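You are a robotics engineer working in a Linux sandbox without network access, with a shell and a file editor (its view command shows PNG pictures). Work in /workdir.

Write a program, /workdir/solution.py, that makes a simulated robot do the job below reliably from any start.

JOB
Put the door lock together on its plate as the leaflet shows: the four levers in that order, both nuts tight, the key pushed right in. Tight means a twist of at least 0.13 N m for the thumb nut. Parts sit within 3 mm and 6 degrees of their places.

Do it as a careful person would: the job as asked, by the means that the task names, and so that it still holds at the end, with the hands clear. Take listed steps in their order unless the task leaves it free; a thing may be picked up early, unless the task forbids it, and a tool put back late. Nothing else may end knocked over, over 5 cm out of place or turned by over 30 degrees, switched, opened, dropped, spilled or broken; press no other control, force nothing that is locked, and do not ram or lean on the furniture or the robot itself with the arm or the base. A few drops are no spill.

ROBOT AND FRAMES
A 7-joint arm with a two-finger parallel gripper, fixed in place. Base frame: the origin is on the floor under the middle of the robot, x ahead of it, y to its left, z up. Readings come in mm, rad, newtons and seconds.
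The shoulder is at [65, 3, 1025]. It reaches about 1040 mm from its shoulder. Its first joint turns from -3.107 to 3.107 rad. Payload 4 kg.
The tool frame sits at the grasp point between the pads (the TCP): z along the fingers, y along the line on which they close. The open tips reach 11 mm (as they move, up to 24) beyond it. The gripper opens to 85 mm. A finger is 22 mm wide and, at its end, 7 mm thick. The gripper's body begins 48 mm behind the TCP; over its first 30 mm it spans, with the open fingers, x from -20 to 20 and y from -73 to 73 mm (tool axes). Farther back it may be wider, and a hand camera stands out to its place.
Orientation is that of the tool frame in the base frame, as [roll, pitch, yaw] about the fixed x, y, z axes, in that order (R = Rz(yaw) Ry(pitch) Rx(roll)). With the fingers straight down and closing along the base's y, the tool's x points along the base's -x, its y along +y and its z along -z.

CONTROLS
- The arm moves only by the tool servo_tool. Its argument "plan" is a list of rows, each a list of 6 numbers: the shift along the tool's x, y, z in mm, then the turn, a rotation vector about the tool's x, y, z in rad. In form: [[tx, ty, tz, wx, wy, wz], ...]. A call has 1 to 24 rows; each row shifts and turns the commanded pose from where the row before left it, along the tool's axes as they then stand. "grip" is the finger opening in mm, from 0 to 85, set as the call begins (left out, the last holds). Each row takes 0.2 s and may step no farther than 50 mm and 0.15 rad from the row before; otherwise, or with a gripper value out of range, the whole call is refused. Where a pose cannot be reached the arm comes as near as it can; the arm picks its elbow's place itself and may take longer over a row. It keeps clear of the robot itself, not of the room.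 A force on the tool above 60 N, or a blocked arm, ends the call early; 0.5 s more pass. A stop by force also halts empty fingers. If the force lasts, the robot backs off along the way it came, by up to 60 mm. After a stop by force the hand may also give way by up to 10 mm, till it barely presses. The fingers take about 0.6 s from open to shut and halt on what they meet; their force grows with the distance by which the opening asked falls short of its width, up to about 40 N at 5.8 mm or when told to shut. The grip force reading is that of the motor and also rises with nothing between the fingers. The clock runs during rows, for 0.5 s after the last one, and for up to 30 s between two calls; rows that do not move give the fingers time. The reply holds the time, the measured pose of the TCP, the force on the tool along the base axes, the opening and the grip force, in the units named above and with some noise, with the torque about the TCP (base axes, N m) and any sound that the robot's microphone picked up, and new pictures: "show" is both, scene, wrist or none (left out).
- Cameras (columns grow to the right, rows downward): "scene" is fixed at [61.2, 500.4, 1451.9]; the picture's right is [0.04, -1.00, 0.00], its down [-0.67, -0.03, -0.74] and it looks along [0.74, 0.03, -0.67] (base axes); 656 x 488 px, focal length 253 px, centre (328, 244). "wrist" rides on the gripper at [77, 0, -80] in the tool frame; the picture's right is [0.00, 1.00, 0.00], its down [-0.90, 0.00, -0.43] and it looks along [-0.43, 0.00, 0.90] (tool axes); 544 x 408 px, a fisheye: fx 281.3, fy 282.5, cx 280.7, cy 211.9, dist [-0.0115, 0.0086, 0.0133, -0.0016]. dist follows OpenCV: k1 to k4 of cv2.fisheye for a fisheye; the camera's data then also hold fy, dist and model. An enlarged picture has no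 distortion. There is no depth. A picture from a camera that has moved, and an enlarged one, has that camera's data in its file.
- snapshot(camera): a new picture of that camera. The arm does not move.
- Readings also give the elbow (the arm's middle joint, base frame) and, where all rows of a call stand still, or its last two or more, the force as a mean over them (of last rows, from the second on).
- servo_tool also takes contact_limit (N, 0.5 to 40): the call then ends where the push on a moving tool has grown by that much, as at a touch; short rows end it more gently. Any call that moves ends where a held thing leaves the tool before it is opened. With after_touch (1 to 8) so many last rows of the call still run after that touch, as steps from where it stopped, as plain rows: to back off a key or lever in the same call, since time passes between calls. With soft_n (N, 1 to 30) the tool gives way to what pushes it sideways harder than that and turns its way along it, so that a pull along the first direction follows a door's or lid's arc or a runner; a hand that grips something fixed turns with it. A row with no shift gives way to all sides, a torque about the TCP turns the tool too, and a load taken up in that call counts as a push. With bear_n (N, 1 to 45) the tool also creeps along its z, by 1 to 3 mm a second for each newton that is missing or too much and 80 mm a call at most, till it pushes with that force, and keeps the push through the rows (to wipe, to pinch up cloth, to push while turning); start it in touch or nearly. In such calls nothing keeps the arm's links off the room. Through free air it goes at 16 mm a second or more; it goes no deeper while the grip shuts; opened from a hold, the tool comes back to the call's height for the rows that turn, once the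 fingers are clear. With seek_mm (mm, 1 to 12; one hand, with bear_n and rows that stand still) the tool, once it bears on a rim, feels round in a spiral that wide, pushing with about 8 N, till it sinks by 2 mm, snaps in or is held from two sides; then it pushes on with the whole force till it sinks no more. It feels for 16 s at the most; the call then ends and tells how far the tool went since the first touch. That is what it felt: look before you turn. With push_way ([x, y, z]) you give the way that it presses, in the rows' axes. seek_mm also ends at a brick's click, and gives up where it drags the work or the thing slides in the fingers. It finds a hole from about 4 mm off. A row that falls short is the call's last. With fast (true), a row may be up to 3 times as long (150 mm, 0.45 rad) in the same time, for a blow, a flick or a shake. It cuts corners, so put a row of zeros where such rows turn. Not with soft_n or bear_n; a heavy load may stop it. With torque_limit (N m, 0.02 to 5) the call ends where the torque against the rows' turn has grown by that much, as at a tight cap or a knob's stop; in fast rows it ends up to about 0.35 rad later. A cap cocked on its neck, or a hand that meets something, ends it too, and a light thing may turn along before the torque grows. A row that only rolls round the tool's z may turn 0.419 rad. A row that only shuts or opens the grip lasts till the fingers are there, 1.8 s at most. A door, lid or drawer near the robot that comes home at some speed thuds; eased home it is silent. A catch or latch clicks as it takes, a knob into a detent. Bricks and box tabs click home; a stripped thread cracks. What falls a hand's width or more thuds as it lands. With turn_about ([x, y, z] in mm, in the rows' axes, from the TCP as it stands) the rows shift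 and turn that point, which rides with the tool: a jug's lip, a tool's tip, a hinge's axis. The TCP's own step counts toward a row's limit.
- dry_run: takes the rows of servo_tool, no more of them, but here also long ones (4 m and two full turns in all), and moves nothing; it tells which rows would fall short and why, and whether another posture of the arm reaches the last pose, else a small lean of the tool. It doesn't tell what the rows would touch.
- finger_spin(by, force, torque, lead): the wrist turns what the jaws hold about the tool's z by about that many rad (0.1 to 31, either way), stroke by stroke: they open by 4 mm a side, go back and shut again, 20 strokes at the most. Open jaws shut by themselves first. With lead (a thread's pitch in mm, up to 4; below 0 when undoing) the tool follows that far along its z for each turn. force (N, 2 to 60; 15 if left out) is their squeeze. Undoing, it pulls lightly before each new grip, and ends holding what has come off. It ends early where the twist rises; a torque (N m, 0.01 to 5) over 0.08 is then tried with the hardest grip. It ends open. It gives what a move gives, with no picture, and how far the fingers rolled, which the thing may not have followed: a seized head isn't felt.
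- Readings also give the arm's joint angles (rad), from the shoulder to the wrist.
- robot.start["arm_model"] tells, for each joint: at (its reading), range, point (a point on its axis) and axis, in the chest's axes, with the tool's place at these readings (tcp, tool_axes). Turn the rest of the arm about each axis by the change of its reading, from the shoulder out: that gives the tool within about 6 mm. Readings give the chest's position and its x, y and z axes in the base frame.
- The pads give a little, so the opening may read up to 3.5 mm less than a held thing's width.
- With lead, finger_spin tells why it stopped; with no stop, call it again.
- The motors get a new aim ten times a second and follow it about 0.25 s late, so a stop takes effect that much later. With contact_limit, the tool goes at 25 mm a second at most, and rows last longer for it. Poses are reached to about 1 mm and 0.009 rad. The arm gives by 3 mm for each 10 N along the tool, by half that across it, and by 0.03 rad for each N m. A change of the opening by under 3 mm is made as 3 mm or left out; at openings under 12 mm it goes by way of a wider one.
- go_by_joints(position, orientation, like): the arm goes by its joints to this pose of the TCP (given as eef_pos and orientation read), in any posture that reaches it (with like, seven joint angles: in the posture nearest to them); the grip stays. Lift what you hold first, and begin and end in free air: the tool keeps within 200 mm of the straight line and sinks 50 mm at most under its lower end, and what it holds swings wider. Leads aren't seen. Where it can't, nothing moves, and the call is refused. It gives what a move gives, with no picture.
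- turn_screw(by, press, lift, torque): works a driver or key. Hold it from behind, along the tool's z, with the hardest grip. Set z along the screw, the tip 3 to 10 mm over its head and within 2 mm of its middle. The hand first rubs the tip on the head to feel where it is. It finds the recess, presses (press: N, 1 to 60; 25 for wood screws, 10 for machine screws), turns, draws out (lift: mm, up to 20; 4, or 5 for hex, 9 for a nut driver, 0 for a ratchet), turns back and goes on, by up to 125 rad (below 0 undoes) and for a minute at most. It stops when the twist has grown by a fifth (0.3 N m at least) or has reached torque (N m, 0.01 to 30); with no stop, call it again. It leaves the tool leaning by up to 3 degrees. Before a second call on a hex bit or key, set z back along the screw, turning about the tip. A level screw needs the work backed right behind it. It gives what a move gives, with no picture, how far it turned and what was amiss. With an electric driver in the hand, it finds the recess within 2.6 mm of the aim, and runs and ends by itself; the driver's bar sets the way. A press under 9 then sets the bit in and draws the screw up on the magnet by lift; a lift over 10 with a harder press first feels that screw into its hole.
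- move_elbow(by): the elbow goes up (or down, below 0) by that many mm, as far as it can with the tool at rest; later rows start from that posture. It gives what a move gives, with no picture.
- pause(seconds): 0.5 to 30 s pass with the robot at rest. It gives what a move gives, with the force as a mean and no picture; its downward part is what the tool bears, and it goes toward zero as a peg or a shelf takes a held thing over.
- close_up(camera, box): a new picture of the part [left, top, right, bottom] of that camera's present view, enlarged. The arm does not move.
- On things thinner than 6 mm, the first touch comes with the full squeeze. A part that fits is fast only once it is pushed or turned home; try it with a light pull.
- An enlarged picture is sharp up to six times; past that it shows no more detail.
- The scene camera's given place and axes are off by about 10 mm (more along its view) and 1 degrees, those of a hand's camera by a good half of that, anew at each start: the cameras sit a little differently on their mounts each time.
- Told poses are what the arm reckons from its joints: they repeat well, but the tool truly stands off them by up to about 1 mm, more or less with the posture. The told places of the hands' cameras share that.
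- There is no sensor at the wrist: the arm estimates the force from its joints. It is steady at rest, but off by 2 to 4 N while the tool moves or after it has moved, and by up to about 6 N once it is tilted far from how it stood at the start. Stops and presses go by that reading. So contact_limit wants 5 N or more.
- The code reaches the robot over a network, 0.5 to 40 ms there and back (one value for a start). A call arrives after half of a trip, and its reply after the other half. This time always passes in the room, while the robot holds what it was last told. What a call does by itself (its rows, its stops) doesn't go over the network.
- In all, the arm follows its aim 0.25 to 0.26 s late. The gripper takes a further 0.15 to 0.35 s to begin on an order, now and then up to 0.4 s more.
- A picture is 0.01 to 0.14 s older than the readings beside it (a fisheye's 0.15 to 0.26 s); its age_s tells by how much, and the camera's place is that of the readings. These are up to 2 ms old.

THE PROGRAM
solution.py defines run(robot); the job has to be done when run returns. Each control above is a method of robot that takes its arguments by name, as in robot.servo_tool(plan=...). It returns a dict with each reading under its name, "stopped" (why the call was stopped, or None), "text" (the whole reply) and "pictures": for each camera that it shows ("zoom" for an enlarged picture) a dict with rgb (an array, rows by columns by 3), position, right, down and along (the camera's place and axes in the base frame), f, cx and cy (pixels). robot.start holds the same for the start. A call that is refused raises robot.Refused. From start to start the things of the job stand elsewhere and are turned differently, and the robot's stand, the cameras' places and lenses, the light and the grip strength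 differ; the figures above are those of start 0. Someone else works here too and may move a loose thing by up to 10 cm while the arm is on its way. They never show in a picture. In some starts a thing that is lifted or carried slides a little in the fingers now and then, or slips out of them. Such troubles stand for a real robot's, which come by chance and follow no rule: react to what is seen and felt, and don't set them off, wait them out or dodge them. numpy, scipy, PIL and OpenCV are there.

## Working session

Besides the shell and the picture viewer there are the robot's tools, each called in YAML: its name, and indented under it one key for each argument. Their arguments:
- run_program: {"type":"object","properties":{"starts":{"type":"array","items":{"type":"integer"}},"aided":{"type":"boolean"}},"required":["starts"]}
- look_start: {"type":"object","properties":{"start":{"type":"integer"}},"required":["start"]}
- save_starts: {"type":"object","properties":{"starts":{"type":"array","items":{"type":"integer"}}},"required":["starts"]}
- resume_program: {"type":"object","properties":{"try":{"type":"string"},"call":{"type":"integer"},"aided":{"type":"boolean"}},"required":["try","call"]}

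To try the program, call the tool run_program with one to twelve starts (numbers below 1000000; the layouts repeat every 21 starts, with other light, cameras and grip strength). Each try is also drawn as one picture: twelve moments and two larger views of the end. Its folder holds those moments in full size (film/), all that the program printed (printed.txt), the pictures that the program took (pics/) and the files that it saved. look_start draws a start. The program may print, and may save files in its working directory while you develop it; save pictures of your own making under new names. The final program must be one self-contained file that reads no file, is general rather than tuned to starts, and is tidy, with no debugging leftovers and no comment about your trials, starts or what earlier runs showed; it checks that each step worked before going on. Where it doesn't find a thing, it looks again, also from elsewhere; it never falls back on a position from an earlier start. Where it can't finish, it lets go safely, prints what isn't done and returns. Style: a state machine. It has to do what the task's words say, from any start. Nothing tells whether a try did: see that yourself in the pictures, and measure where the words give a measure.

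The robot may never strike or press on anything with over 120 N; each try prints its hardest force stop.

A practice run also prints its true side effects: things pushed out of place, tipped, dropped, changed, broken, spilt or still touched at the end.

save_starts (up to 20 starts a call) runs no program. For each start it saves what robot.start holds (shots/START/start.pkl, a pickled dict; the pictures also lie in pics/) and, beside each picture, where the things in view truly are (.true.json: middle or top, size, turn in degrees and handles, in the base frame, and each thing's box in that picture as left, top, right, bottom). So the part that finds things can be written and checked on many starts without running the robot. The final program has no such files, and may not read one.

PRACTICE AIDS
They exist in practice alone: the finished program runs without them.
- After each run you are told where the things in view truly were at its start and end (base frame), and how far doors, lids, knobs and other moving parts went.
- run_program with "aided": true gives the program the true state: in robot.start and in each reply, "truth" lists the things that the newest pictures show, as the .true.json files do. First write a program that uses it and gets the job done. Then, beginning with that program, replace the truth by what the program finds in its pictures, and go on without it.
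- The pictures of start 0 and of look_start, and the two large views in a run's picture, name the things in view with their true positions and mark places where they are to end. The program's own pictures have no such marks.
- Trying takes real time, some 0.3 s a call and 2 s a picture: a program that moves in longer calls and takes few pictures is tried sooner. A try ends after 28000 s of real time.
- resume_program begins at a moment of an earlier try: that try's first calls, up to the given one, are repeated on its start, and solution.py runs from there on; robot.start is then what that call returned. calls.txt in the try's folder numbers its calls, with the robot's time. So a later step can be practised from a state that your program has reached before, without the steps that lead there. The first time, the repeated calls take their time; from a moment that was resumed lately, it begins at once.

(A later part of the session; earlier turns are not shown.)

```bash
cd /workdir && sed -n 1,300p src/g_job.py
```

```text
# ------------------------------------------------------------------------------------------- the job

PLATE_HEIGHT = 763
PATIENCE = 16
FAIR_GRASP = 7
NUDGES = ((0, 0), (0, 0), (0.6, 0), (-0.6, 0), (0, 0.6), (0, -0.6))
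NUT_TORQUES = (0.2, 0.2, 0.18, 0.16, 0.15, 0.15)


class State(enum.Enum):
    FIND_PLATE = enum.auto()
    CALIBRATE = enum.auto()
    SURVEY = enum.auto()
    HUNT = enum.auto()
    LOCATE = enum.auto()
    DRAG = enum.auto()
    PICK = enum.auto()
    SET_DOWN = enum.auto()
    ALIGN = enum.auto()
    INSERT = enum.auto()
    TIGHTEN = enum.auto()
    PRESS = enum.auto()
    RELEASE = enum.auto()
    CHECK = enum.auto()
    RECOVER = enum.auto()
    FINISH = enum.auto()
    DONE = enum.auto()


class Job:
    """The state machine; each state is a method that returns the next state."""

    def __init__(self, robot):
        self.robot, self.arm = robot, Arm(robot)
        self.bench = Bench(self.arm)
        self.part = self.plan = self.width = self.seat = self.lift = self.plate = None
        self.doubted, self.traces, self.secured, self.undone = np.zeros(3), [], False, []
        self.visits = collections.Counter()

    def run(self, state=State.FIND_PLATE):
        while state is not State.DONE:
            self.visits[state] += 1
            if self.visits[state] > PATIENCE:
                state = State.FINISH
            note('STATE', state.name, self)
            try:
                state = getattr(self, state.name.lower())()
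            except (Trouble, self.robot.Refused) as trouble:
                print(f'{state.name.lower()}: {trouble}')
                state = State.RECOVER

    @property
    def step(self):
        return STEPS[len(self.bench.built)]

    # The plate and the camera

    def find_plate(self):
        arm = self.arm
        first = arm.bearing(arm.pose[:3, 3])
        if arm.contorted():
            arm.unwind()
        for bearing in (0, 45, -45, 90, -90):
            arm.raise_elbow()
            arm.rest()
            goal = arm.lookout(first + bearing)
            arm.follow(line(arm.pose, goal, 30, arm.turn_to(goal)))
            overview = arm.snapshot()
            for _, pose in (found for error in (0, -20, 20) for found in plate_candidates(overview, PLATE_HEIGHT + error)):
                if pose[:3, 1] @ (pose[:3, 3] - arm.shoulder) < 0:
                    pose = pose @ turn('z', 180)
                pose = pose @ shift(x=6)
                picture = arm.close_up(PLATE.boxes.at(pose).grown(30).corners())
                match, pose = best_of(picture.search(PLATE, [pose @ turn('z', a) for a in np.arange(-6, 7, 1.5)], 18))
                if match > 0.55:
                    ray = pose[:3, 3] - picture.camera[:3, 3]
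                    self.bench.settle_on(shift(*(ray * (PLATE_HEIGHT - pose[2, 3]) / ray[2])) @ pose)
                    return State.CALIBRATE
        raise Trouble('the plate is not to be seen')

    def calibrate(self):
        """Finds the plate's pose and the camera's mount together, from views all round."""
        arm, bench = self.arm, self.bench
        pictures, share = [], 0.0
        for yaw, front, side, distance in ((90, 5, 0, 250), (110, 28, 0, 210), (180, 5, 15, 200), (180, 5, -25, 190),
                                           (0, 5, 25, 190), (0, 5, -15, 200)):
            for outward in (0, 8, 16, 24):
                pose = bench.lock @ turn('x', front + outward) @ turn('y', side) @ turn('z', yaw) @ DOWN
                pose = pose @ shift(*(distance * unit(np.array([0.2, 0, -1])) - arm.mount[:3, 3]))
                if arm.at_ease(pose) and bench.clearance(pose, bench.body(), bench.obstacles()) > 15:
                    break
            else:
                continue
            bench.travel(pose)
            pictures.append(arm.close_up(PLATE.boxes.at(bench.lock).corners()))
            lock, arm.mount, share = fit_mount(pictures, bench.lock, arm.mount)
            bench.settle_on(shift(*lock[:3, 3]) @ turn('z', heading(lock)))
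        note('calibrated', len(pictures), share, bench.lock[:3, 3], untwist(inverse(arm.told_mount) @ arm.mount)[:3])
        if len(pictures) < 3 or share < max(0.8 - 0.05 * self.visits[State.CALIBRATE], 0.55):
            raise Trouble('the pictures of the plate do not agree')
        return State.SURVEY

    # Finding and taking a part

    def survey(self):
        bench = self.bench
        for x in (290, 170, 50, -70, -185):
            pose = bench.viewpoint(carry(bench.lock, np.array([x, -50, BENCH])), (-0.05, 0.05), 300, (0, 180, 30, 150, 90))
            if pose is not None:
                bench.travel(pose)
                if x == 290 and bench.wanted(KEY) > len(bench.things(KEY)):
                    bench.examine(KEY, [bench.lock @ shift(*KEY_BLOCK)])
                bench.scan()
        return State.LOCATE

    def hunt(self):
        """Looks for a part that fell or is missing: in its seat, where it was taken from, and then all over the bench."""
        bench, kind, seat = self.bench, self.step.kind, self.bench.lock @ self.step.seat
        last = np.r_[carry((self.traces or [seat])[-1], kind.middle)[:2], bench.level]
        for pose in [seat] + self.traces[-2:-1]:
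            if np.linalg.norm((carry(pose, kind.middle) - last)[:2]) < 40 and bench.confirm(kind, pose):
                return State.LOCATE
        places = [carry(bench.lock, np.array([x, y, BENCH])) for x in range(-180, 301, 120) for y in (-130, 45)]
        places.sort(key=lambda place: np.linalg.norm(place - last))
        for sight, place in itertools.product(((0.05, 0.05), (0.3, 0.35), (-0.3, 0.35)), [last] + places):
            pose = bench.viewpoint(place, sight, 280)
            if pose is not None:
                bench.travel(pose)
                bench.search(kind, last)
                if not bench.missing(kind):
                    break
        return State.LOCATE if bench.things(kind) else State.FINISH

    def locate(self):
        bench, kind = self.bench, self.step.kind
        if not bench.things(kind):
            print(f'locate: the {kind.name} is not to be seen')
            return State.HUNT if self.visits[State.SURVEY] else State.SURVEY
        seat = (bench.lock @ self.step.seat)[:3, 3]
        part = self.part = min(bench.things(kind), key=lambda thing: np.linalg.norm(thing.middle - seat))
        part.fallen |= self.visits[State.HUNT] > 0
        place = np.r_[part.middle[:2], part.boxes.corners()[:, 2].min()]
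        found = bench.measure(part, [] if kind is KEY else kind.guesses(place, heading(part.pose)))
        self.traces.append(part.pose)
        if found and self.is_done(part):
            return self.next_step(part)
        if not found:
            print(f'locate: the {kind.name} is no longer in its place')
        bench.scan()
        if part not in bench.loose:
            return State.HUNT if part.fallen else State.LOCATE
        cost, *self.plan = self.choose_grasp(part)
        level = abs(part.boxes.corners()[:, 2].max() - bench.level - kind.size[2]) < 0.5
        awkward = cost == np.inf or cost > FAIR_GRASP and (level or not part.fallen)
        drag = self.choose_drag(part, cost) if awkward and kind.is_flat and self.visits[State.DRAG] < 5 else None
        if not drag and cost == np.inf:
            raise Trouble(f'the {kind.name} cannot be reached')
        self.plan = drag or self.plan
        note('plan', cost, bool(drag))
        return State.DRAG if drag else State.PICK

    def room_at(self, tool, width, obstacles):
        """The cost and the opening with which the hand can come to this pose and close, or None."""
        if any(self.arm.joints_for(tool @ shift(z=-back)) is None for back in (0, 55)):
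            return None
        room = None
        for cost, play, margin, behind in ((12, 2.5, 0.8, 0.5), (3, 2.5, 0.8, 3), (1, 4, 2, 3), (0, 6, 3, 3)):
            opening = min(85, max(width + 2 * play, 14))
            hand = padded_hand(opening, width, margin, behind=behind)
            if any(hand.at(tool @ shift(z=-back)).gap(obstacles, 1) <= 0 for back in (0, 25, 55)):
                break
            room = cost + 3 * (not self.arm.at_ease(tool)), opening
        return room

    def seating(self, held, width, seats=None, margin=0.8):
        """How a part held like this can go in: (cost, seat in the lock's frame, height to let go at), or None."""
        bench, step = self.bench, self.step
        if angle_between(held[:3, 2], -UP) > (6 if step.kind is NUT else 60):
            return None
        hand, obstacles = open_hand(width, margin, margin), bench.obstacles(self.part)
        yaws = [90 + yaw - swivel(inverse(held)) for yaw in EVERY_WAY] if step.kind.is_round else [0]
        for lift, seat in itertools.product(np.arange(*step.lifts, 0.7), seats or [step.seat @ turn('z', yaw) for yaw in yaws]):
            tools = [bench.lock @ raised(seat, height) @ inverse(held) for height in (lift, step.hover)]
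            if all(bench.clearance(tool, hand, obstacles) > 0 for tool in tools):
                return lift / 5, seat, lift
        return None

    def sequel(self, part, grasp):
        """The cost of what follows a grasp: the part goes straight in, or has to be put down once, or twice."""
        kind, held, detour = part.kind, inverse(grasp.pose), 8 + 8 * part.fallen + 6 * self.visits[State.SET_DOWN]
        seating = self.seating(held, grasp.width)
        if seating:
            return seating[0]
        for rank, (rest, limit) in enumerate(kind.rests):
            costs = [cost for cost, _, _ in kind.releases(held, grasp.width, rest, limit)]
            if costs:
                return (1 + 2 * rank) * detour + min(costs)
        return np.inf

    def choose_grasp(self, part):
        """The best grasp, with its cost and its opening."""
        obstacles, best = self.bench.obstacles(part), (np.inf, None, None)
        for grasp in part.kind.grasps:
            tool = part.pose @ grasp.pose
            lean = np.degrees(np.arccos(np.clip(-tool[2, 2], -1, 1)))
            room = lean < 62 and grasp.cost + lean / 30 < best[0] and self.room_at(tool, grasp.width, obstacles)
            if room and grasp.cost + lean / 30 + room[0] < best[0]:
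                cost = grasp.cost + lean / 30 + room[0] + self.sequel(part, grasp)
                best = min(best, (cost, grasp, room[1]), key=lambda item: item[0])
        return best

    def pressing(self, point, obstacles):
        """Tool poses that set a corner of the shut fingertips on a point, the most upright first."""
        poses = []
        for side, lean, yaw in itertools.product((0, -45, 45, -90, 90), (12, -12, 20, 25, 30, 35, 40), (-90, 90)):
            pose = turn('z', heading(self.bench.lock) + side) @ turn('x', lean) @ turn('z', yaw) @ DOWN
            corners = carry(pose, np.array([[side, 0, finger_reach(0)] for side in (-11, 11)]))
            poses.append(shift(*(point - corners[corners[:, 2].argmin()])) @ pose)
        return [pose for pose in poses if all(self.bench.clearance(raised(pose, height), SHUT_HAND, obstacles) > 0 for height in (0, 25))]

    def slides(self, pose, point, supports):
        """The ways on which the part, pressed at this point, can slide over its floor, each with how awkward it and its end are."""
        lock, obstacles, floor = self.bench.lock, self.bench.obstacles(self.part), supports.floors(point[None])[0]
        walls, limits = obstacles.part(obstacles.tops > floor + 1), np.array(BENCH_TOP) + (30, 0)
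        least, begin = min(self.part.kind.shape.boxes.at(pose).gap(walls), 2), carry(inverse(lock) @ pose, self.part.kind.middle)[:2]
        seen, queue, worthwhile = set(), [(0.0, ((0, 0),))] * int(least > -1), 10.0
        while queue and queue[0][0] < worthwhile:
            effort, cells = heapq.heappop(queue)
            if cells[-1] in seen:
                continue
            seen.add(cells[-1])
            way, (x, y) = np.array(cells) @ lock[:3, :2].T, cells[-1]
            moved = Thing(self.part.kind, shift(*way[-1]) @ pose)
            place, room = carry(inverse(lock), moved.middle)[:2], moved.boxes.gap(walls, 15)
            beyond, at_first = (np.abs(spot - np.clip(spot, *limits.T)).sum() for spot in (place, begin))
            if room >= least and beyond < at_first + 0.1 and abs(supports.floors(point + way[-1:])[0] - floor) < 1:
                score = effort + (max(place[1] - 15, 0) + 15 - room) / 5 + beyond
                worthwhile = min(worthwhile, score + 2)
                yield score, way
                for dx, dy in itertools.product((-6, 0, 6), repeat=2):
                    heapq.heappush(queue, (effort + np.hypot(dx, dy) * (2 - room / 15) / 100, cells + ((x + dx, y + dy),)))

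    def choose_drag(self, part, cost):
        """How to slide a part to where it is easier to take: the tool's pose on it and the shifts on the way, or None."""
        bench, obstacles, face, pose = self.bench, self.bench.obstacles(part), part.boxes.part([0]), part.pose
        half, normal = face.halves[0, 2], pose[:3, 2] * np.sign(pose[2, 2])
        supports = bench.fixed.grown((-2.5, 6, 0))
        points = face.centres + (np.mgrid[-1:1:41j, -1:1:11j, :1].reshape(3, -1).T * (face.halves - 2.5)) @ face.axes[0].T
        floors = np.maximum(supports.floors(points), bench.level)
        floor = floors[points[:, 2] - half - floors < 5].max(initial=0)
        uphill = -normal * (1, 1, 0)
        aim = part.middle + (60 * uphill if angle_between(normal, UP) > 15 else -5 * bench.lock[:3, 1])
        point = min(points[abs(floors - floor) < 1], key=lambda point: np.linalg.norm(point - aim), default=aim)
        flat = shift(*point[:2], floor + half) @ swing(normal, UP) @ shift(*-point) @ pose
        tools = self.pressing(np.r_[point[:2], floor + 2 * half], obstacles)
        slides = list(self.slides(flat, point, supports))
        best, tried = (min(cost, 60) - 1, None), []
        for score, way in sorted(slides, key=lambda slide: slide[0]):
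            if score - slides[0][0] > best[0] - 2 or len(tried) == 24:
                break
            if np.linalg.norm(way[-1]) >= 18 and all(np.linalg.norm(way[-1] - end) > 20 for end in tried):
                tried.append(way[-1])
                tool = next((tool for tool in tools if all(bench.clearance(shift(*move) @ tool, SHUT_HAND, obstacles) > 0 for move in way)), None)
                if tool is not None:
                    part.pose = shift(*way[-1]) @ flat
                    best = min(best, (min(self.choose_grasp(part)[0], 60) + score - slides[0][0], (tool, way)), key=lambda item: item[0])
        part.pose = pose
        return best[1]

    def still_there(self):
        """A last look at the part from close by; a poor one is overruled once the part was found in the same place again."""
        share, pose = self.bench.look_at(self.part)
        middle = self.part.middle
        if share > GOOD_FIT and np.linalg.norm(carry(pose, self.part.kind.middle) - middle) < 2.5:
            self.part.pose = pose
        elif np.linalg.norm(middle - self.doubted) > 2:
            print(f'the {self.part.kind.name} seems to have moved')
            self.doubted = middle
            return False
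        return True

    def drag(self):
        """Presses the shut fingertips on the part and slides it along."""
        arm, bench, (tool, way) = self.arm, self.bench, self.plan
        note('drag', bench.show(tool), bench.lock[:3, :3].T @ way[-1], len(way))
        arm.grip(0)
        bench.travel(raised(tool, 25))
        if not self.still_there():
            return State.LOCATE
        lead, tool = shift(*-3 * unit(way[1])), raised(tool, -3)
        if arm.move(lead @ raised(tool, 6), 3, contact_limit=12):
            raise Trouble('the fingers met something')
        stopped = arm.follow(line(arm.pose, tool, 1.5) + [shift(*move) @ tool for move in way[1:]], contact_limit=30)
        note('dragged', stopped, arm.reply['contact_force'])
        self.part.pose = shift(*((arm.pose - tool)[:3, 3] * (1, 1, 0))) @ self.part.pose
        arm.move(raised(arm.pose, 25), 4)
        return State.LOCATE

    def pick(self):
        """Takes the part; fingertips that have no room to spare below go right down onto what it lies on."""
```

```bash
cd /workdir && sed -n 301,600p src/g_job.py
```

```text
        arm, bench, part, (grasp, opening) = self.arm, self.bench, self.part, self.plan
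        note('grasp', bench.show(bench.lock @ grasp.pose), grasp.width, opening)
        arm.grip(opening)
        bench.travel(part.pose @ grasp.pose @ shift(z=-55))
        arm.move(part.pose @ grasp.pose @ shift(z=-30), 8)
        if not self.still_there():
            return State.LOCATE
        goal = part.pose @ grasp.pose
        if arm.move(goal, 4, contact_limit=12) and np.linalg.norm(arm.pose[:3, 3] - goal[:3, 3]) > 2:
            raise Trouble('the fingers met something')
        arm.settle(goal)
        if fingers(opening, grasp.width).at(raised(goal, -1.5)).gap(bench.obstacles(part)) < 0:
            arm.move(raised(arm.pose, -1.3), 1)
        note('at grasp', untwist(inverse(goal) @ arm.pose), arm.reply['contact_force'])
        arm.grip(grasp.width - 9 if grasp.width > 22 else 0)
        note('gripped', arm.opening, arm.reply['grip_force'], arm.reply['contact_force'])
        self.width = grasp.width
        bench.loose.remove(part)
        bench.carried = Thing(part.kind, part.kind.squeezed(inverse(arm.pose) @ part.pose))
        bench.mirages, arm.missed, self.secured = [], [], False
        self.check_grip()
        spin = heading(part.pose) - heading(bench.lock)
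        self.plate, self.seat = bench.lock, self.step.seat @ turn('z', spin * part.kind.is_round)
        across, up = self.misfit(0)
        if part.kind is NUT and across < 2.5 and -2 < up < 8 and angle_between(arm.pose[:3, 2], -UP) < 6:
            return State.TIGHTEN
        if part.kind is KEY and bench.in_keyhole(part.pose) and self.seating(bench.carried.pose, self.width):
            arm.move(self.tool_for(max((inverse(bench.lock @ self.seat) @ part.pose)[2, 3], 0) + 1), 1, contact_limit=15)
            return State.PRESS
        lift = next((height for height in (12, 20, 28, 36) if part.boxes.at(shift(z=height)).gap(bench.obstacles()) > 3), 44)
        stopped = arm.move(raised(arm.pose, lift), 4, contact_limit=25)
        self.check_grip()
        if stopped:
            raise Trouble(f'the {part.kind.name} does not come up')
        return State.ALIGN

    def holding(self):
        return self.bench.carried is not None and max(self.width - 4.5, 1.5) < self.arm.opening < self.width + 2.5

    def check_grip(self):
        if not self.holding():
            raise Trouble(f'the {self.step.kind.name} is not in the fingers')

    def free_spots(self, kind, rest, lean):
        """Places to put a part down on, the nearest first; for a lever the rack comes before the bare bench."""
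        bench, obstacles, margin = self.bench, self.bench.obstacles(), 12 + lean / 12
        room = kind.shape.boxes.at(kind.laid(rest, 0.5 * UP))
        room = sum((room.at(shift(x, y)) for x, y in circle(0, 0, margin)[::3]), room)
        racks = [shift(-180, y, BENCH + 8) for y in range(-110, 40, 10) if kind in LEVERS and lean <= 45]
        places = [shift(x, y, BENCH) for x in range(-120, 300, 20) for y in range(-180, 40, 20)]
        for spots, yaws in ((racks, (0, 180)), (places, range(0, 360, 45))):
            spots.sort(key=lambda spot: np.linalg.norm((bench.lock @ spot - self.arm.pose)[:3, 3]))
            poses = (bench.lock @ spot @ turn('z', yaw) for spot in spots for yaw in yaws)
            yield from (pose for pose in poses if room.at(pose).gap(obstacles, 1) > 0)

    def choose_spot(self):
        """Where and how to put the held part down so that it is easiest to take again: the tool's pose and the part."""
        bench, carried = self.bench, self.bench.carried
        kind, hand, obstacles = carried.kind, open_hand(self.width, 2, 0.5), bench.obstacles()
        for rest, limit in kind.rests:
            for _, lean, tool in sorted(kind.releases(carried.pose, self.width, rest, limit), key=lambda item: item[0]):
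                spots = (spot for spot in self.free_spots(kind, rest, lean)
                         if all(bench.clearance(raised(spot @ tool, height), hand, obstacles) > 0 for height in (0, 20)))
                options, fallen = [], lean > 15 or rest is not UPRIGHT
                for spot in itertools.islice(spots, 12):
                    part = Thing(kind, spot @ kind.laid(rest, np.zeros(3)), fallen=fallen)
                    options.append((-self.choose_grasp(part)[0], spot @ tool, part))
                    if options[-1][0] > -FAIR_GRASP:
                        break
                if options:
                    note('spot', bench.show(best_of(options)[2].pose), lean, bench.show(best_of(options)[1]), [round(o[0], 1) for o in options])
                    return best_of(options)[1:]
        raise Trouble(f'there is no room to put the {kind.name} down')

    def set_down(self):
        """Puts the part down where it can be taken again in a better way."""
        made_out = self.measure_held()
        tool, part = self.choose_spot()
        self.bench.travel(raised(tool, 20))
        self.arm.move(tool, 2, contact_limit=6)
        self.let_go()
        self.traces.append(part.pose)
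        if part.fallen or not made_out:
            return State.HUNT
        self.bench.loose.append(part)
        return State.LOCATE

    def let_go(self):
        self.arm.grip(slack(self.width))
        self.bench.carried = None
        self.arm.move(self.arm.pose @ shift(z=-45), 6)

    # Putting a part in

    def measure_held(self):
        """Finds the part's pose in the fingers, where it may have slid; says whether it could be made out."""
        arm, carried = self.arm, self.bench.carried
        arm.rest()
        self.check_grip()
        picture = arm.close_up(carried.boxes.at(arm.pose).grown(12).corners())
        pinch = arm.pose @ shift(z=finger_reach(self.width) - 4)
        rolls = (0,) if carried.kind is not KEY else (0, 7, -7, 14, -14) if self.width > 20 else (0, 180)
        share, seen = best_of(fit_held(carried.kind.shape, picture, arm.pose @ carried.pose @ turn('z', roll), pinch, self.bench.blockers())
                              for roll in rolls)
        note('held', share, untwist(inverse(pinch) @ seen @ inverse(arm.pose @ carried.pose) @ pinch) * (1, 1, 1, 57, 57, 57), truth(carried.kind, seen))
        keep('held', carried.kind, [picture], seen)
        made_out = share > GOOD_FIT + 0.25 * carried.kind.is_round
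        if made_out:
            carried.pose = inverse(arm.pose) @ seen
        return made_out

    def measure_lock(self):
        """The lock's pose as it shows from here, since the told pose of the tool is a little off in each posture.

        The cover has some play, so the key is aimed by the cover and all else by the plate.
        """
        arm, bench = self.arm, self.bench
        shape = COVER.shape if self.step.kind is KEY else PLATE
        picture = arm.close_up(PLATE.boxes.part(slice(1, None)).at(bench.lock).corners())
        others = [thing.boxes for thing in bench.built if thing.kind.shape is not shape]
        blockers = sum(others, bench.carried.boxes.at(arm.pose)).grown(1)
        pose, share = fit_pose(shape, [picture], bench.lock, (1, 1, 0.3, 0.05, 0.05, 0.2), (1.5, 1, 0.6, 0.5), blockers)
        note('plate', share, untwist(inverse(bench.lock) @ pose) * (1, 1, 1, 57, 57, 57))
        keep('plate', COVER if self.step.kind is KEY else None, [picture], pose)
        return pose if share > 0.5 else bench.lock

    def tool_for(self, height):
        """The tool's pose that holds the part this high over its seat."""
        return self.plate @ raised(self.seat, height) @ inverse(self.bench.carried.pose)

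    def misfit(self, height):
        """How far the held part is from where it should be at this height over its seat: across and up."""
        return self.step.kind.misfit(self.arm.pose @ self.bench.carried.pose, self.plate @ raised(self.seat, height))

    def align(self):
        arm, bench = self.arm, self.bench
        self.plate = bench.lock
        for attempt in range(4):
            held = bench.carried.pose
            seating = attempt and self.seating(held, self.width, [self.seat], 0.5) or self.seating(held, self.width)
            if seating is None:
                return State.SET_DOWN
            _, self.seat, self.lift = seating
            error = untwist(inverse(arm.pose) @ self.tool_for(self.step.hover))
            if attempt and np.linalg.norm(error[:3]) < 3 and np.linalg.norm(error[3:]) < 0.04:
                return State.INSERT
            bench.travel(self.tool_for(self.step.hover))
            if not self.measure_held():
                raise Trouble(f'the {self.step.kind.name} cannot be made out in the fingers')
            self.plate = self.measure_lock()
        raise Trouble(f'the {self.step.name} does not come to rest in the fingers')

    def insert(self):
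        arm, step = self.arm, self.step
        self.plate = self.plate @ shift(*NUDGES[(self.visits[State.INSERT] - 1) % len(NUDGES)])
        arm.settle(self.tool_for(step.hover))
        goal = self.tool_for(self.lift)
        stopped = arm.move(goal, 2, contact_limit=7)
        if step.kind is not KEY:
            self.measure_held()
        across, up = self.misfit(self.lift)
        note('inserted', stopped, self.lift, untwist(inverse(goal) @ arm.pose)[:3], arm.reply['contact_force'], 'misfit', across, up)
        if across > 3 or up > {NUT: 4.5, KEY: 12}.get(step.kind, 3.5):
            raise Trouble(f'the {step.name} does not go in')
        return {NUT: State.TIGHTEN, KEY: State.PRESS}.get(step.kind, State.RELEASE)

    def spin(self, angle, force, torque):
        """Turns the nut on; gives the reason if the turning stopped."""
        reply = self.arm.note(self.robot.finger_spin(by=angle, force=force, torque=torque, lead=1.0))
        note('spin', angle, torque, reply['eef_pos'], reply['joint angles'][6], reply['fingers rolled'], reply['strokes'])
        return reply['stopped'] or ''

    def tighten(self):
        """Runs the nut down its stud, then takes it afresh and proves the twist."""
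        grasp = self.tool_for(0)
        self.bench.carried = None
        any(self.spin(31, 15, 0.17) for _ in range(4))
        self.arm.settle(grasp)
        self.secured = any('rose to the torque' in self.spin(2, 30, torque) for torque in NUT_TORQUES)
        return State.RELEASE

    def press(self):
        """Pushes the key down onto the plate, leaning a trace toward its bit so that it does not rock when it is let go."""
        self.seat = self.step.seat @ turn('x', 0.6)
        self.arm.move(self.tool_for(-7), 1, contact_limit=20)
        self.arm.rest()
        self.check_grip()
        note('press', self.misfit(0)[1], self.arm.reply['contact_force'])
        if self.misfit(0)[1] > 2.5:
            raise Trouble('the key does not go right in')
        self.secured = True
        return State.RELEASE

    def release(self):
        self.let_go()
        return State.CHECK

    def check(self):
        """Looks from two sides whether the part sits in its place."""
        seat = self.bench.lock @ self.step.seat
        part = self.bench.confirm(self.step.kind, seat)
        if part and self.is_done(part):
            return self.next_step(part)
        print(f'check: the {self.step.name} does not sit right')
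        self.traces = [seat]
        if part is None:
            return State.HUNT
        part.fallen = True
        return State.LOCATE

    def is_done(self, part):
        """Whether the part sits in its place and is secured there.

        A nut is left alone after three tries at that, and the key may use more of its play the more often it was set.
        """
        kind, seat = part.kind, self.bench.lock @ self.step.seat
        if kind is KEY:
            bow = (inverse(seat @ BOW) @ part.pose @ BOW)[:3, 3]
            note('bow', bow, heading(part.pose) - heading(seat), self.secured)
            upright = np.hypot(*bow[:2]) < min(2 + 0.4 * self.visits[State.PRESS], 5.5)
            return self.secured and upright and -4 < bow[2] < 1.2 and abs(wrap(heading(part.pose) - heading(seat))) < 5
        across, up = kind.misfit(part.pose, seat)
        note('check', self.step.name, across, up, self.secured)
        return across < 2.8 and abs(up) < 2 and (kind is not NUT or self.secured or self.visits[State.TIGHTEN] >= 3)

    def next_step(self, part):
        bench, step = self.bench, self.step
        self.undone += [f'the twist of the {step.name}'] * (step.kind is NUT and not self.secured)
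        bench.loose.remove(part)
        bench.built.append(Thing(step.kind, bench.lock @ step.seat, np.inf))
        bench.mirages, self.traces, self.secured = [], [], False
        self.visits.clear()
        return State.LOCATE if len(bench.built) < len(STEPS) else State.FINISH

    def recover(self):
        """Backs off after a trouble; a part that is no longer held is looked for again."""
        arm, bench = self.arm, self.bench
        if self.visits[State.CALIBRATE] and not self.visits[State.SURVEY] or bench.lock is None:
            return State.FIND_PLATE
        arm.rest()
        if self.holding():
            height = (inverse(bench.lock @ self.step.seat) @ arm.pose @ bench.carried.pose)[2, 3]
            arm.move(raised(arm.pose, np.clip(self.step.hover - height, 0, 40)), 4, contact_limit=20)
            return State.ALIGN if self.visits[State.RECOVER] % 3 or self.step.kind is KEY else State.SET_DOWN
        if bench.carried:
            self.traces.append(arm.pose @ bench.carried.pose)
            arm.grip(slack(arm.opening) if arm.opening > 1.5 else 0)
        if self.part:
            self.part.fallen = True
        bench.carried = None
        arm.move(arm.pose @ shift(z=-45), 6)
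        return State.HUNT if bench.missing(self.step.kind) else State.LOCATE

    def finish(self):
        """Puts down what is still held, takes the hand clear and tells what is left undone."""
        arm, bench = self.arm, self.bench
        with contextlib.suppress(Trouble, self.robot.Refused):
            if self.holding():
                self.set_down()
        with contextlib.suppress(Trouble, self.robot.Refused):
            if self.holding():
                arm.move(raised(arm.pose, bench.level - arm.pose[2, 3]), 4, contact_limit=6)
                self.let_go()
            if bench.lock is not None:
                bench.travel(arm.lookout(arm.bearing(bench.lock[:3, 3])))
        undone = self.undone + [step.name for step in STEPS[len(bench.built):]]
        print('Not done: ' + ', '.join(undone) if undone else 'The lock is assembled.')
        return State.DONE


def run(robot):
    Job(robot).run()
```

```bash
cd /workdir && grep -E '^(grasp|at grasp|gripped|!!|== (PICK|DRAG|INSERT|FINISH|SET_DOWN)|inserted|held|plan|measure|calib)' runs/053_start47/log.txt | cut -c1-170 | sed -n 30,150p
```

```text
plan 1.95 False
== PICK brass lever t=307 call 169 cpu 24
grasp [ 34.   -1.   21.8 180.    0.    0. ] 23 35
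at grasp [0.27 0.78 0.13 0.01 0.   0.  ] [0.9, 0.0, -0.2]
gripped 14.1 0.1 [0.5, 0.3, 3.3]
!! pick: the brass lever is not in the fingers
measure brass lever 0.19 [-208.5   21.2    5.2    8.6   -0.8    2.5] 2 True T:OFF d=[-10.9  10.9  21.4] tilt=8/0 yaw-3
measure brass lever 1.05 [-210.2   35.8  -15.2   -0.    -0.     5.7] 3 True T:ok d=[1.9 0.6 0.9] tilt=0/0 yaw+0
plan 6.76 False
== PICK brass lever t=380 call 204 cpu 31
grasp [  8.    0.   24.2 180.    0.    0. ] 21 33
at grasp [-0.28  0.07  0.65 -0.    0.    0.  ] [-0.1, 1.0, 0.5]
gripped 0.0 24.6 [0.3, 1.1, 3.3]
!! pick: the brass lever is not in the fingers
measure brass lever 1.01 [-210.4   36.   -15.3   -0.1    0.2    6.4] 2 True T:ok d=[1.4 0.4 0.6] tilt=0/0 yaw+0
measure brass lever 1.05 [-210.2   36.3  -15.3    0.1    0.     6.4] 3 True T:ok d=[1.5 0.1 0.7] tilt=0/0 yaw+0
plan 8.39 False
== PICK brass lever t=450 call 239 cpu 36
grasp [ 27.5   0.   13.  180.    0.  -90. ] 75 85
at grasp [ 0.19  0.11 -0.05 -0.01 -0.   -0.  ] [0.6, 0.5, -0.3]
gripped 66.9 1.0 [-0.3, -0.6, 3.8]
!! pick: the brass lever is not in the fingers
measure brass lever 1.07 [-200.    38.3  -15.2   -0.1   -0.1    5.4] 2 True T:ok d=[1.4 0.8 0.8] tilt=0/0 yaw+0
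measure brass lever 1.05 [-200.    38.6  -15.4    0.1   -0.1    5.3] 3 True T:ok d=[1.6 0.5 0.7] tilt=0/0 yaw+0
plan 7.16 False
== PICK brass lever t=523 call 269 cpu 40
grasp [ 10.5   0.   23.4 180.   10.    0. ] 21 29
at grasp [ 0.97 -0.34  1.04  0.01 -0.01  0.01] [1.5, 1.0, -0.1]
gripped 20.7 34.6 [1.7, 1.0, -0.1]
held 1.07 [ 0.04 -0.18 -0.33 -0.01  0.04 -0.14] T:ok d=[1.2 0.  1.5] tilt=0/1 yaw+0
== INSERT brass lever t=560 call 289 cpu 40
held 1.04 [-0.02  0.02  0.04 -0.01 -0.07 -0.07] T:ok d=[1.8 0.8 0.3] tilt=0/1 yaw+0
inserted False 4.5 [0.14 0.45 0.35] [0.4, 2.0, -0.6] misfit 0.56 -0.76
measure brass lever 1.08 [-33.3  12.4   4.4  -0.7  -0.2  -0.1] 2 True T:ok d=[0.9 0.3 1.5] tilt=0/0 yaw+0
measure blued lever 1.0 [-155.3 -145.   -16.5   15.8    3.    -3.8] 2 True T:ok d=[1.3 0.4 0.4] tilt=16/16 yaw+0
plan 9.05 True
== DRAG blued lever t=620 call 317 cpu 43
measure blued lever 1.02 [-157.  -128.8  -14.2   -0.7    7.3   -1.6] 2 True T:ok d=[2.  0.1 0.4] tilt=7/8 yaw+0
plan 1.9 False
== PICK blued lever t=671 call 339 cpu 44
grasp [ 34.   -2.5  21.6 180.    0.    0. ] 26 38
at grasp [-0.19  0.31  0.3   0.01  0.   -0.01] [-0.4, 1.2, -0.7]
gripped 26.1 29.9 [-0.5, 1.5, -0.4]
held 1.09 [-0.22  0.49 -0.    0.12 -0.44 -0.14] T:ok d=[1.8 1.1 0.1] tilt=0/0 yaw+0
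== INSERT blued lever t=706 call 357 cpu 44
!! insert: the blued lever is not in the fingers
measure blued lever 1.07 [-33.1  13.    7.4  -0.4  -0.3   0.3] 2 True T:ok d=[ 1.3 -0.4  1.5] tilt=0/0 yaw+0
measure blued lever 1.08 [-33.3  13.1   7.3  -0.3  -0.4   0.3] 3 True T:ok d=[ 1.5 -0.3  1.5] tilt=0/0 yaw+0
measure copper lever 0.98 [-202.5   76.9  -15.    -0.1   -0.    -6. ] 2 True T:ok d=[1.3 0.1 1. ] tilt=0/0 yaw+0
plan 9.71 True
== DRAG copper lever t=772 call 393 cpu 50
measure copper lever 0.13 [-151.3   10.    -7.1  -27.4    1.3  168.8] 2 True T:OFF d=[-32.3  38.2   9.1] tilt=27/0 yaw+175
!! locate: the copper lever is no longer in its place
!! locate: the copper lever is not to be seen
measure copper lever 0.96 [-202.4   73.   -15.1   -0.1    0.1   -6.2] 2 True T:ok d=[ 2.3 -0.1  0.8] tilt=0/0 yaw+0
plan 9.71 True
== DRAG copper lever t=842 call 436 cpu 54
measure copper lever 0.94 [-202.3   23.8  -14.8   -0.4    0.    -7.2] 2 True T:ok d=[1.  0.7 1.2] tilt=0/0 yaw+0
plan 3.16 False
== PICK copper lever t=868 call 450 cpu 55
grasp [ 31.5  -2.   23.2 180.   10.  180. ] 25 37
at grasp [-0.31  0.24  0.82  0.    0.    0.  ] [1.2, 0.1, 0.0]
gripped 24.9 28.3 [1.2, -0.1, -0.2]
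held 1.12 [-0.71  0.39  0.46 -0.11 -0.27 -0.52] T:ok d=[ 1.3 -0.2  0.9] tilt=0/1 yaw+0
== INSERT copper lever t=901 call 467 cpu 55
held 1.11 [ 0.01  0.04 -0.   -0.12  0.2  -0.16] T:ok d=[1.1 0.4 1.1] tilt=0/0 yaw+0
inserted False 3.1 [ 0.36  0.19 -0.8 ] [1.3, -0.9, 0.1] misfit 0.62 0.82
measure copper lever 1.08 [-34.6  12.2  10.3  -0.4   0.3   1. ] 2 True T:ok d=[2.3 0.7 1.1] tilt=0/0 yaw+0
measure black lever 1.08 [-190.   -72.8  -19.    -0.9   -8.3    3.1] 2 True T:ok d=[1.5 0.2 1. ] tilt=8/8 yaw+0
plan 3.23 False
== PICK black lever t=952 call 493 cpu 56
grasp [ 34.   -1.5  23.7 180.    0.    0. ] 24 36
at grasp [-0.03 -0.56  1.14 -0.    0.    0.  ] [0.3, 0.1, -0.7]
gripped 14.4 0.0 [0.3, 0.4, 2.5]
!! pick: the black lever is not in the fingers
measure black lever 1.05 [-190.3  -65.2  -19.6   -0.9   -8.4    6.1] 2 True T:ok d=[2.2 0.1 0.5] tilt=8/8 yaw+0
measure black lever 1.06 [-189.8  -65.6  -19.1   -1.2   -8.4    6.2] 3 True T:ok d=[ 1.6 -0.   0.9] tilt=8/8 yaw+0
plan 3.23 False
== PICK black lever t=1023 call 530 cpu 60
grasp [ 34.   -1.5  23.7 180.    0.    0. ] 24 36
at grasp [-0.64  0.35  1.44 -0.   -0.   -0.  ] [1.5, 0.1, -0.1]
gripped 14.4 0.0 [0.2, 0.0, 2.9]
!! pick: the black lever is not in the fingers
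measure black lever 1.05 [-189.4  -59.   -19.4   -1.8   -8.3   10.5] 2 True T:ok d=[1.6 0.8 0.6] tilt=8/8 yaw+0
measure black lever 1.03 [-189.1  -59.2  -19.    -1.9   -8.3   10.5] 3 True T:ok d=[1.3 0.7 1. ] tilt=8/8 yaw+0
plan 3.23 False
== PICK black lever t=1098 call 570 cpu 63
grasp [ 34.   -1.5  23.7 180.    0.    0. ] 24 36
at grasp [ 0.08  0.11  0.82  0.   -0.   -0.  ] [2.1, 0.0, -0.6]
gripped 14.7 0.1 [2.0, -0.3, 2.3]
!! pick: the black lever is not in the fingers
measure black lever 0.45 [-188.5  -54.   -16.8   -0.1   -5.6   12.9] 2 True T:OFF d=[-1.7  2.7  1.8] tilt=5/8 yaw-7
measure black lever 0.98 [-187.7  -54.3  -18.8   -3.6   -8.1   20.9] 3 True T:ok d=[0.9 0.6 1.2] tilt=8/8 yaw+0
plan 3.25 False
== PICK black lever t=1175 call 609 cpu 69
grasp [ 34.   -1.5  23.7 180.    0.    0. ] 24 36
at grasp [-0.39 -0.45  0.91 -0.    0.   -0.  ] [1.7, -0.5, 0.1]
gripped 14.7 0.4 [1.4, -1.5, 2.2]
!! pick: the black lever is not in the fingers
measure black lever 1.06 [-187.4  -51.5  -19.    -4.    -7.4   26.4] 2 True T:ok d=[2.1 0.3 0.7] tilt=8/8 yaw+0
measure black lever 1.0 [-187.1  -51.6  -18.9   -4.4   -7.5   26.4] 3 True T:ok d=[1.8 0.2 0.8] tilt=8/8 yaw+0
plan 4.05 False
== PICK black lever t=1246 call 646 cpu 72
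grasp [ 34.   -1.5  24.1 180.    0.    0. ] 24 36
at grasp [-0.54 -0.22  1.12  0.01 -0.   -0.  ] [1.2, 1.4, 1.0]
gripped 14.7 0.0 [2.1, 1.3, 4.0]
!! pick: the black lever is not in the fingers
measure black lever 0.51 [-187.   -45.1  -19.    -0.8   -9.6   25.8] 2 True T:OFF d=[-1.9  1.8  1.6] tilt=9/8 yaw-6
measure black lever 0.98 [-186.6  -45.4  -18.6   -5.4   -7.1   33.4] 3 True T:ok d=[1.  0.4 0.9] tilt=8/8 yaw+0
plan 3.25 False
== PICK black lever t=1324 call 686 cpu 79
grasp [ 34.   -1.5  23.7 180.    0.    0. ] 24 36
at grasp [ 0.34 -0.6   1.54 -0.   -0.    0.  ] [0.8, -0.2, 0.6]
gripped 14.7 0.1 [1.1, -0.9, 3.6]
!! pick: the black lever is not in the fingers
measure black lever 0.51 [-186.6  -41.1  -18.9   -3.3   -5.6   34.6] 2 True T:ok d=[-2.4  1.1 -0.1] tilt=6/8 yaw-7
measure black lever 0.98 [-186.2  -41.1  -18.4   -6.4   -6.3   42.3] 3 True T:ok d=[1.  0.3 0.8] tilt=8/8 yaw+0
plan 2.68 False
== PICK black lever t=1400 call 726 cpu 85
grasp [ 34.   -1.5  23.3 180.    0.    0. ] 24 36
at grasp [-0.32 -0.39  1.29 -0.   -0.    0.  ] [1.7, -1.0, 0.5]
```

```bash
cd /workdir && grep -H calibrated runs/05[03]*/log.txt runs/049*/log.txt | cut -c1-140; ls runs/053_start47 | head -30; cat dev/debug.py | head -80
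```

```text
runs/050_start29/log.txt:calibrated 6 1.07 [573.03 418.13 763.23] [-2.06 -5.28  9.83] [0.14 0.02]
runs/050_start30/log.txt:calibrated 6 1.02 [431.18 559.54 763.51] [-0.79  1.93 -5.24] [ 0.09 -0.02]
runs/050_start31/log.txt:calibrated 5 0.39 [501.63 405.54 764.33] [2.15 5.34 3.09] [-0.05  0.14]
runs/050_start31/log.txt:calibrated 5 0.38 [501.69 405.53 764.11] [0.54 4.35 3.64] [ 0.01 -0.03]
runs/050_start31/log.txt:calibrated 5 0.39 [501.82 405.54 764.52] [1.02 4.63 3.57] [0.01 0.04]
runs/050_start31/log.txt:calibrated 5 0.38 [501.9  405.53 764.39] [1.69 5.1  3.67] [0.06 0.13]
runs/050_start31/log.txt:calibrated 5 0.39 [501.75 405.63 764.52] [1.58 5.21 3.55] [0.06 0.11]
runs/050_start31/log.txt:calibrated 5 0.38 [501.75 405.48 764.31] [1.47 5.25 3.65] [0.06 0.09]
runs/050_start31/log.txt:calibrated 5 0.4 [501.76 405.72 764.03] [0.07 3.97 3.65] [-0.04 -0.14]
runs/050_start31/log.txt:calibrated 5 0.38 [501.93 405.68 763.98] [0.23 3.93 3.91] [-0.07 -0.12]
runs/050_start31/log.txt:calibrated 5 0.38 [501.74 405.5  764.17] [0.68 4.3  3.51] [-0.06 -0.04]
runs/050_start31/log.txt:calibrated 5 0.4 [501.95 405.49 763.84] [0.9  4.25 4.22] [0.01 0.03]
runs/050_start31/log.txt:calibrated 5 0.41 [501.76 405.44 764.35] [1.58 4.52 3.26] [-0.02  0.06]
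runs/050_start31/log.txt:calibrated 5 0.38 [501.88 405.56 764.1 ] [0.94 4.62 3.74] [-0.02  0.01]
runs/050_start31/log.txt:calibrated 5 0.4 [501.89 405.67 763.72] [0.77 4.44 4.12] [0.01 0.01]
runs/050_start31/log.txt:calibrated 5 0.39 [501.9  405.45 764.21] [1.15 4.69 3.8 ] [0.01 0.02]
runs/050_start31/log.txt:calibrated 5 0.39 [501.81 405.56 764.47] [1.41 5.2  3.3 ] [0.02 0.12]
runs/050_start31/log.txt:calibrated 5 0.39 [501.78 405.58 763.75] [1.36 4.27 4.14] [-0.03  0.09]
runs/050_start32/log.txt:calibrated 5 1.06 [502.23 418.43 763.48] [ -0.1   -2.88 -13.8 ] [0.02 0.04]
runs/050_start34/log.txt:calibrated 5 0.99 [466.34 382.91 763.22] [-1.3   3.4  -5.77] [-0.1   0.12]
runs/050_start35/log.txt:calibrated 6 0.99 [538.07 452.08 763.57] [-0.91 -6.23  4.64] [ 0.04 -0.18]
runs/050_start36/log.txt:calibrated 6 1.1 [700.02  40.89 763.  ] [ 0.53 -2.2   1.98] [0.04 0.02]
runs/050_start37/log.txt:calibrated 5 1.04 [501.86 418.06 763.39] [-5.57  5.29 -4.35] [-0.01  0.05]
runs/050_start38/log.txt:calibrated 5 0.39 [467.11 394.06 763.32] [-1.15 -2.11 -3.34] [0.03 0.12]
runs/050_start38/log.txt:calibrated 5 0.36 [467.07 394.33 762.66] [-0.53 -3.1  -3.  ] [-0.02  0.12]
runs/050_start38/log.txt:calibrated 5 0.38 [467.04 394.17 762.84] [-0.67 -2.2  -2.88] [0.05 0.12]
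runs/050_start38/log.txt:calibrated 5 0.38 [467.06 394.7  762.78] [-0.47 -3.42 -3.44] [-0.02  0.13]
runs/050_start38/log.txt:calibrated 5 0.4 [467.1  394.19 763.32] [-1.19 -1.76 -3.32] [0.03 0.11]
runs/050_start38/log.txt:calibrated 5 0.38 [467.25 394.14 763.35] [-0.58 -1.22 -3.26] [0.07 0.13]
runs/050_start38/log.txt:calibrated 5 0.41 [467.21 394.11 762.65] [-0.68 -2.59 -2.91] [0.   0.12]
runs/050_start38/log.txt:calibrated 5 0.37 [467.08 394.31 763.07] [-0.36 -2.78 -3.46] [-0.02  0.09]
runs/050_start38/log.txt:calibrated 5 0.37 [467.08 394.35 762.75] [-0.31 -2.81 -3.1 ] [0.03 0.11]
runs/050_start38/log.txt:calibrated 5 0.34 [467.02 394.18 762.9 ] [ 0.35 -3.31 -3.49] [-0.05  0.09]
runs/050_start38/log.txt:calibrated 5 0.37 [466.99 394.27 762.97] [-0.6  -1.79 -2.99] [0.07 0.16]
runs/050_start38/log.txt:calibrated 5 0.39 [467.18 394.19 762.91] [-0.74 -1.71 -2.81] [0.03 0.11]
runs/050_start38/log.txt:calibrated 5 0.4 [467.26 394.25 763.  ] [-0.87 -2.   -3.19] [-0.02  0.12]
runs/050_start38/log.txt:calibrated 5 0.39 [467.   394.34 763.58] [-0.39 -1.28 -3.38] [0.06 0.15]
runs/050_start38/log.txt:calibrated 5 0.36 [466.76 394.4  763.04] [ 0.43 -3.43 -3.19] [0.05 0.18]
runs/050_start38/log.txt:calibrated 5 0.39 [467.07 394.33 763.46] [-0.78 -1.85 -3.18] [0.08 0.12]
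runs/050_start39/log.txt:calibrated 5 1.05 [467.25 380.99 763.61] [ 5.29  2.58 -1.7 ] [ 0.11 -0.07]
runs/050_start40/log.txt:calibrated 6 1.03 [465.44 524.11 763.12] [-2.86  1.35  8.14] [-0.01  0.12]
runs/050_start54/log.txt:calibrated 5 1.1 [501.41 416.22 763.24] [ 0.77  5.51 -0.57] [-0.04  0.16]
runs/053_start31/log.txt:calibrated 5 1.07 [501.66 417.71 763.17] [-8.6  -3.9   1.55]
runs/053_start38/log.txt:calibrated 5 0.96 [467.04 382.52 763.43] [ 4.68  5.72 -0.81]
runs/053_start42/log.txt:calibrated 5 1.01 [502.62 417.38 763.26] [-6.07  3.31  0.2 ]
runs/053_start43/log.txt:calibrated 6 0.99 [501.2  487.05 763.37] [-3.04 -0.59  7.71]
runs/053_start44/log.txt:calibrated 6 1.07 [431.71 557.79 763.6 ] [ 0.39  2.6  -3.87]
runs/053_start45/log.txt:calibrated 6 1.05 [572.6  416.82 763.7 ] [ 0.09  2.26 16.25]
runs/053_start46/log.txt:calibrated 5 1.08 [501.6  416.22 763.28] [ 7.14 -2.04 -0.66]
runs/053_start47/log.txt:calibrated 5 1.08 [ 418.75 -501.91  763.51] [ -2.96   4.69 -16.96]
runs/053_start48/log.txt:calibrated 5 1.06 [360.8  487.14 763.33] [ 0.22 -2.67 10.91]
runs/053_start49/log.txt:calibrated 6 0.93 [466.5  524.37 763.58] [-2.99 -0.26  0.73]
runs/053_start50/log.txt:calibrated 6 1.01 [572.56 415.84 763.72] [ 2.73  2.63 -3.94]
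runs/053_start51/log.txt:calibrated 6 1.03 [431.03 557.91 762.84] [ 0.9   1.88 -3.5 ]
runs/049_start21/log.txt:calibrated 5 1.11 [501.26 415.98 763.27] [ 0.78  3.28 -7.28] [-0.   -0.08]
runs/049_start22/log.txt:calibrated 6 1.04 [502.74 488.5  763.36] [ 2.4   0.39 -4.41] [0.09 0.03]
runs/049_start23/log.txt:calibrated 6 0.95 [431.25 560.51 763.44] [-3.21 -2.54  4.  ] [0.08 0.05]
runs/049_start24/log.txt:calibrated 6 0.92 [573.63 418.85 763.66] [-1.96  4.93  2.4 ] [0.12 0.17]
runs/049_start25/log.txt:calibrated 5 0.85 [501.1  418.49 763.22] [0.86 0.52 8.83] [ 0.16 -0.04]
runs/049_start26/log.txt:calibrated 6 1.08 [ 417.8  -501.77  763.32] [ 6.66  7.8  21.9 ] [-0.01  0.04]
runs/049_start27/log.txt:calibrated 5 0.95 [359.44 487.15 763.58] [-1.44  6.36 -6.11] [0.01 0.1 ]
runs/049_start28/log.txt:calibrated 6 1.0 [466.98 522.75 763.36] [2.86 5.83 0.43] [-0.08 -0.08]
calls.txt
film
film.png
keep_001_examine.pkl
keep_002_examine.pkl
keep_003_examine.pkl
keep_004_examine.pkl
keep_005_examine.pkl
keep_006_examine.pkl
keep_007_examine.pkl
keep_008_examine.pkl
keep_009_examine.pkl
keep_010_examine.pkl
keep_011_last.pkl
keep_012_last.pkl
keep_013_examine.pkl
keep_014_examine.pkl
keep_015_examine.pkl
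keep_016_examine.pkl
keep_017_last.pkl
keep_018_examine.pkl
keep_019_examine.pkl
keep_020_examine.pkl
keep_021_examine.pkl
keep_022_examine.pkl
keep_023_examine.pkl
keep_024_measure.pkl
keep_025_last.pkl
keep_026_held.pkl
keep_027_plate.pkl


# ---- development only
import pickle, os, time, warnings; warnings.simplefilter("ignore")
np.set_printoptions(precision=2, suppress=True, linewidth=200)
_log = open('log.txt', 'w') if not os.environ.get('OFFLINE') else None
_n = [0]
_job = [None]
def note(*a):
    if a[0] == 'STATE':
        job = _job[0] = a[2]; b = job.bench
        a = ('==', a[1], job.step.name if len(b.built) < len(STEPS) else '', 't=%.0f' % job.arm.reply['time'], 'call', _calls[0], 'cpu %.0f' % time.process_time())
        if _log: pickle.dump(dict(state=a[1], call=_calls[0], lock=b.lock, mount=job.arm.mount, told=job.arm.told_mount, start={k: v for k, v in _start[0].items()}if _calls[0]==0 else None, pose=job.arm.pose, opening=job.arm.opening,
                 wood=b.wood, loose=[(t.kind.name, t.pose, t.share, t.fallen) for t in b.loose], built=[(t.kind.name, t.pose) for t in b.built],
                 carried=b.carried and (b.carried.kind.name, b.carried.pose), part=b.loose.index(job.part) if job.part in b.loose else None,
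                 rest={k: v for k, v in vars(job).items() if k not in ('robot', 'arm', 'bench', 'part', 'visits', 'plan')}), open('state_%03d_%s.pkl' % (_calls[0], a[1]), 'wb'))
    print(*[round(float(x), 2) if isinstance(x, (float, np.floating)) else x for x in a], file=_log, flush=True)
def keep(tag, kind, pictures, pose):
    _n[0] += 1
    if _log: pickle.dump((tag, kind and kind.name, [(p.data, p.tool, p.opening, p.mount) for p in pictures], pose), open('keep_%03d_%s.pkl' % (_n[0], tag), 'wb'))
_calls = [0]
_truth = [None]
def truth(kind, pose):
    if not _truth[0]: return ''
    m = carry(pose, kind.middle); same = [t for t in _truth[0] if t['name'].endswith(kind.name) and 'knurled' not in t['name'] and t['name'] not in ('hex key', 'allen key')]
    if not same: return 'T:none'
    t = min(same, key=lambda t: np.linalg.norm(m - t['centre'])); d = m - t['centre']
    return 'T:%s d=%s tilt=%d/%d yaw%+d' % ('ok' if np.linalg.norm(d) < 3 + 1.5 * (kind is KEY) else 'OFF', d.round(1), angle_between(pose[:3, 2], UP), t['tilt'], 0 if kind.is_round else wrap(heading(pose) - t['yaw']))
_start = [None]
class _Counted:
    def __init__(s, r): s._r = r; s.start = r.start; s.Refused = r.Refused
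    def __getattr__(s, k):
        def f(**kw):
            out = getattr(s._r, k)(**kw); _calls[0] += 1
            if out.get('truth'): _truth[0] = out['truth']
            if out.get('stopped'): note('  stopped:', k, out['stopped'])
            for line in out['text'].splitlines():
                if any(w in line for w in ('sound', 'heard', 'thud', 'click', 'microphone')): note('  sound:', line)
            if 'left the tool' in (out.get('stopped') or ''): note('  DROP at', _job[0].bench.show(shift(*out['eef_pos']))[:3], out['grip_width'])
            return out
        return f
_print = print
def print(*a, **k):
    if 'file' not in k and _log: _print('!!', *a, file=_log, flush=True)
    _print(*a, **k)
RESUME = None
def restore(job, d):
    b = job.bench; K = {k.name: k for k in KINDS}
    job.arm.mount = d['mount']; b.settle_on(d['lock'])
    b.wood = d["wood"] if "wood" in d else b.overlook()[1].wood; b.loose = [Thing(K[k], *p) for k, *p in d["loose"]]; b.built = [Thing(K[k], p, np.inf) for k, p in d["built"]]
    b.carried = d['carried'] and Thing(K[d['carried'][0]], d['carried'][1])
    vars(job).update({k: v for k, v in d['rest'].items() if k not in ('setbacks', 'visits')}); job.part = None if d['part'] is None else b.loose[d['part']]
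def run(robot):
    _start[0] = robot.start
    r = _Counted(robot)
    if RESUME:
        r.start, d = pickle.loads(__import__('base64').b64decode(RESUME))
        _start[0] = r.start
        job = Job(r); job.arm.note(robot.start); restore(job, d)
        _calls[0] = d['call']
        job.run(State[d['state']])
    else:
        Job(r).run()
INJECT = {}
import random
_rnd = random.Random(0)
_follow = Arm.follow
def _dropping_follow(self, poses, **options):
    job = _job[0]
    if INJECT and job and job.bench.carried and len(poses) > 3 and not options and INJECT.get(job.step.name, 0) > 0:
        INJECT[job.step.name] -= 1
        _rnd.seed(int(abs(_start[0]['eef_pos'][0] * 10)) + _calls[0])
        n = _rnd.choice([_rnd.randrange(1, len(poses)), _rnd.randrange(len(poses) * 2 // 3, len(poses))])
        _follow(self, poses[:n])
        note('  INJECTED drop at', job.bench.show(self.pose @ job.bench.carried.pose))
        _follow(self, poses[n:n + 2], grip=float(min(85, job.width + 12)))
        self.grip(max(0, job.width - 9) if job.width > 22 else 0)
        return True
    return _follow(self, poses, **options)
Arm.follow = _dropping_follow
```

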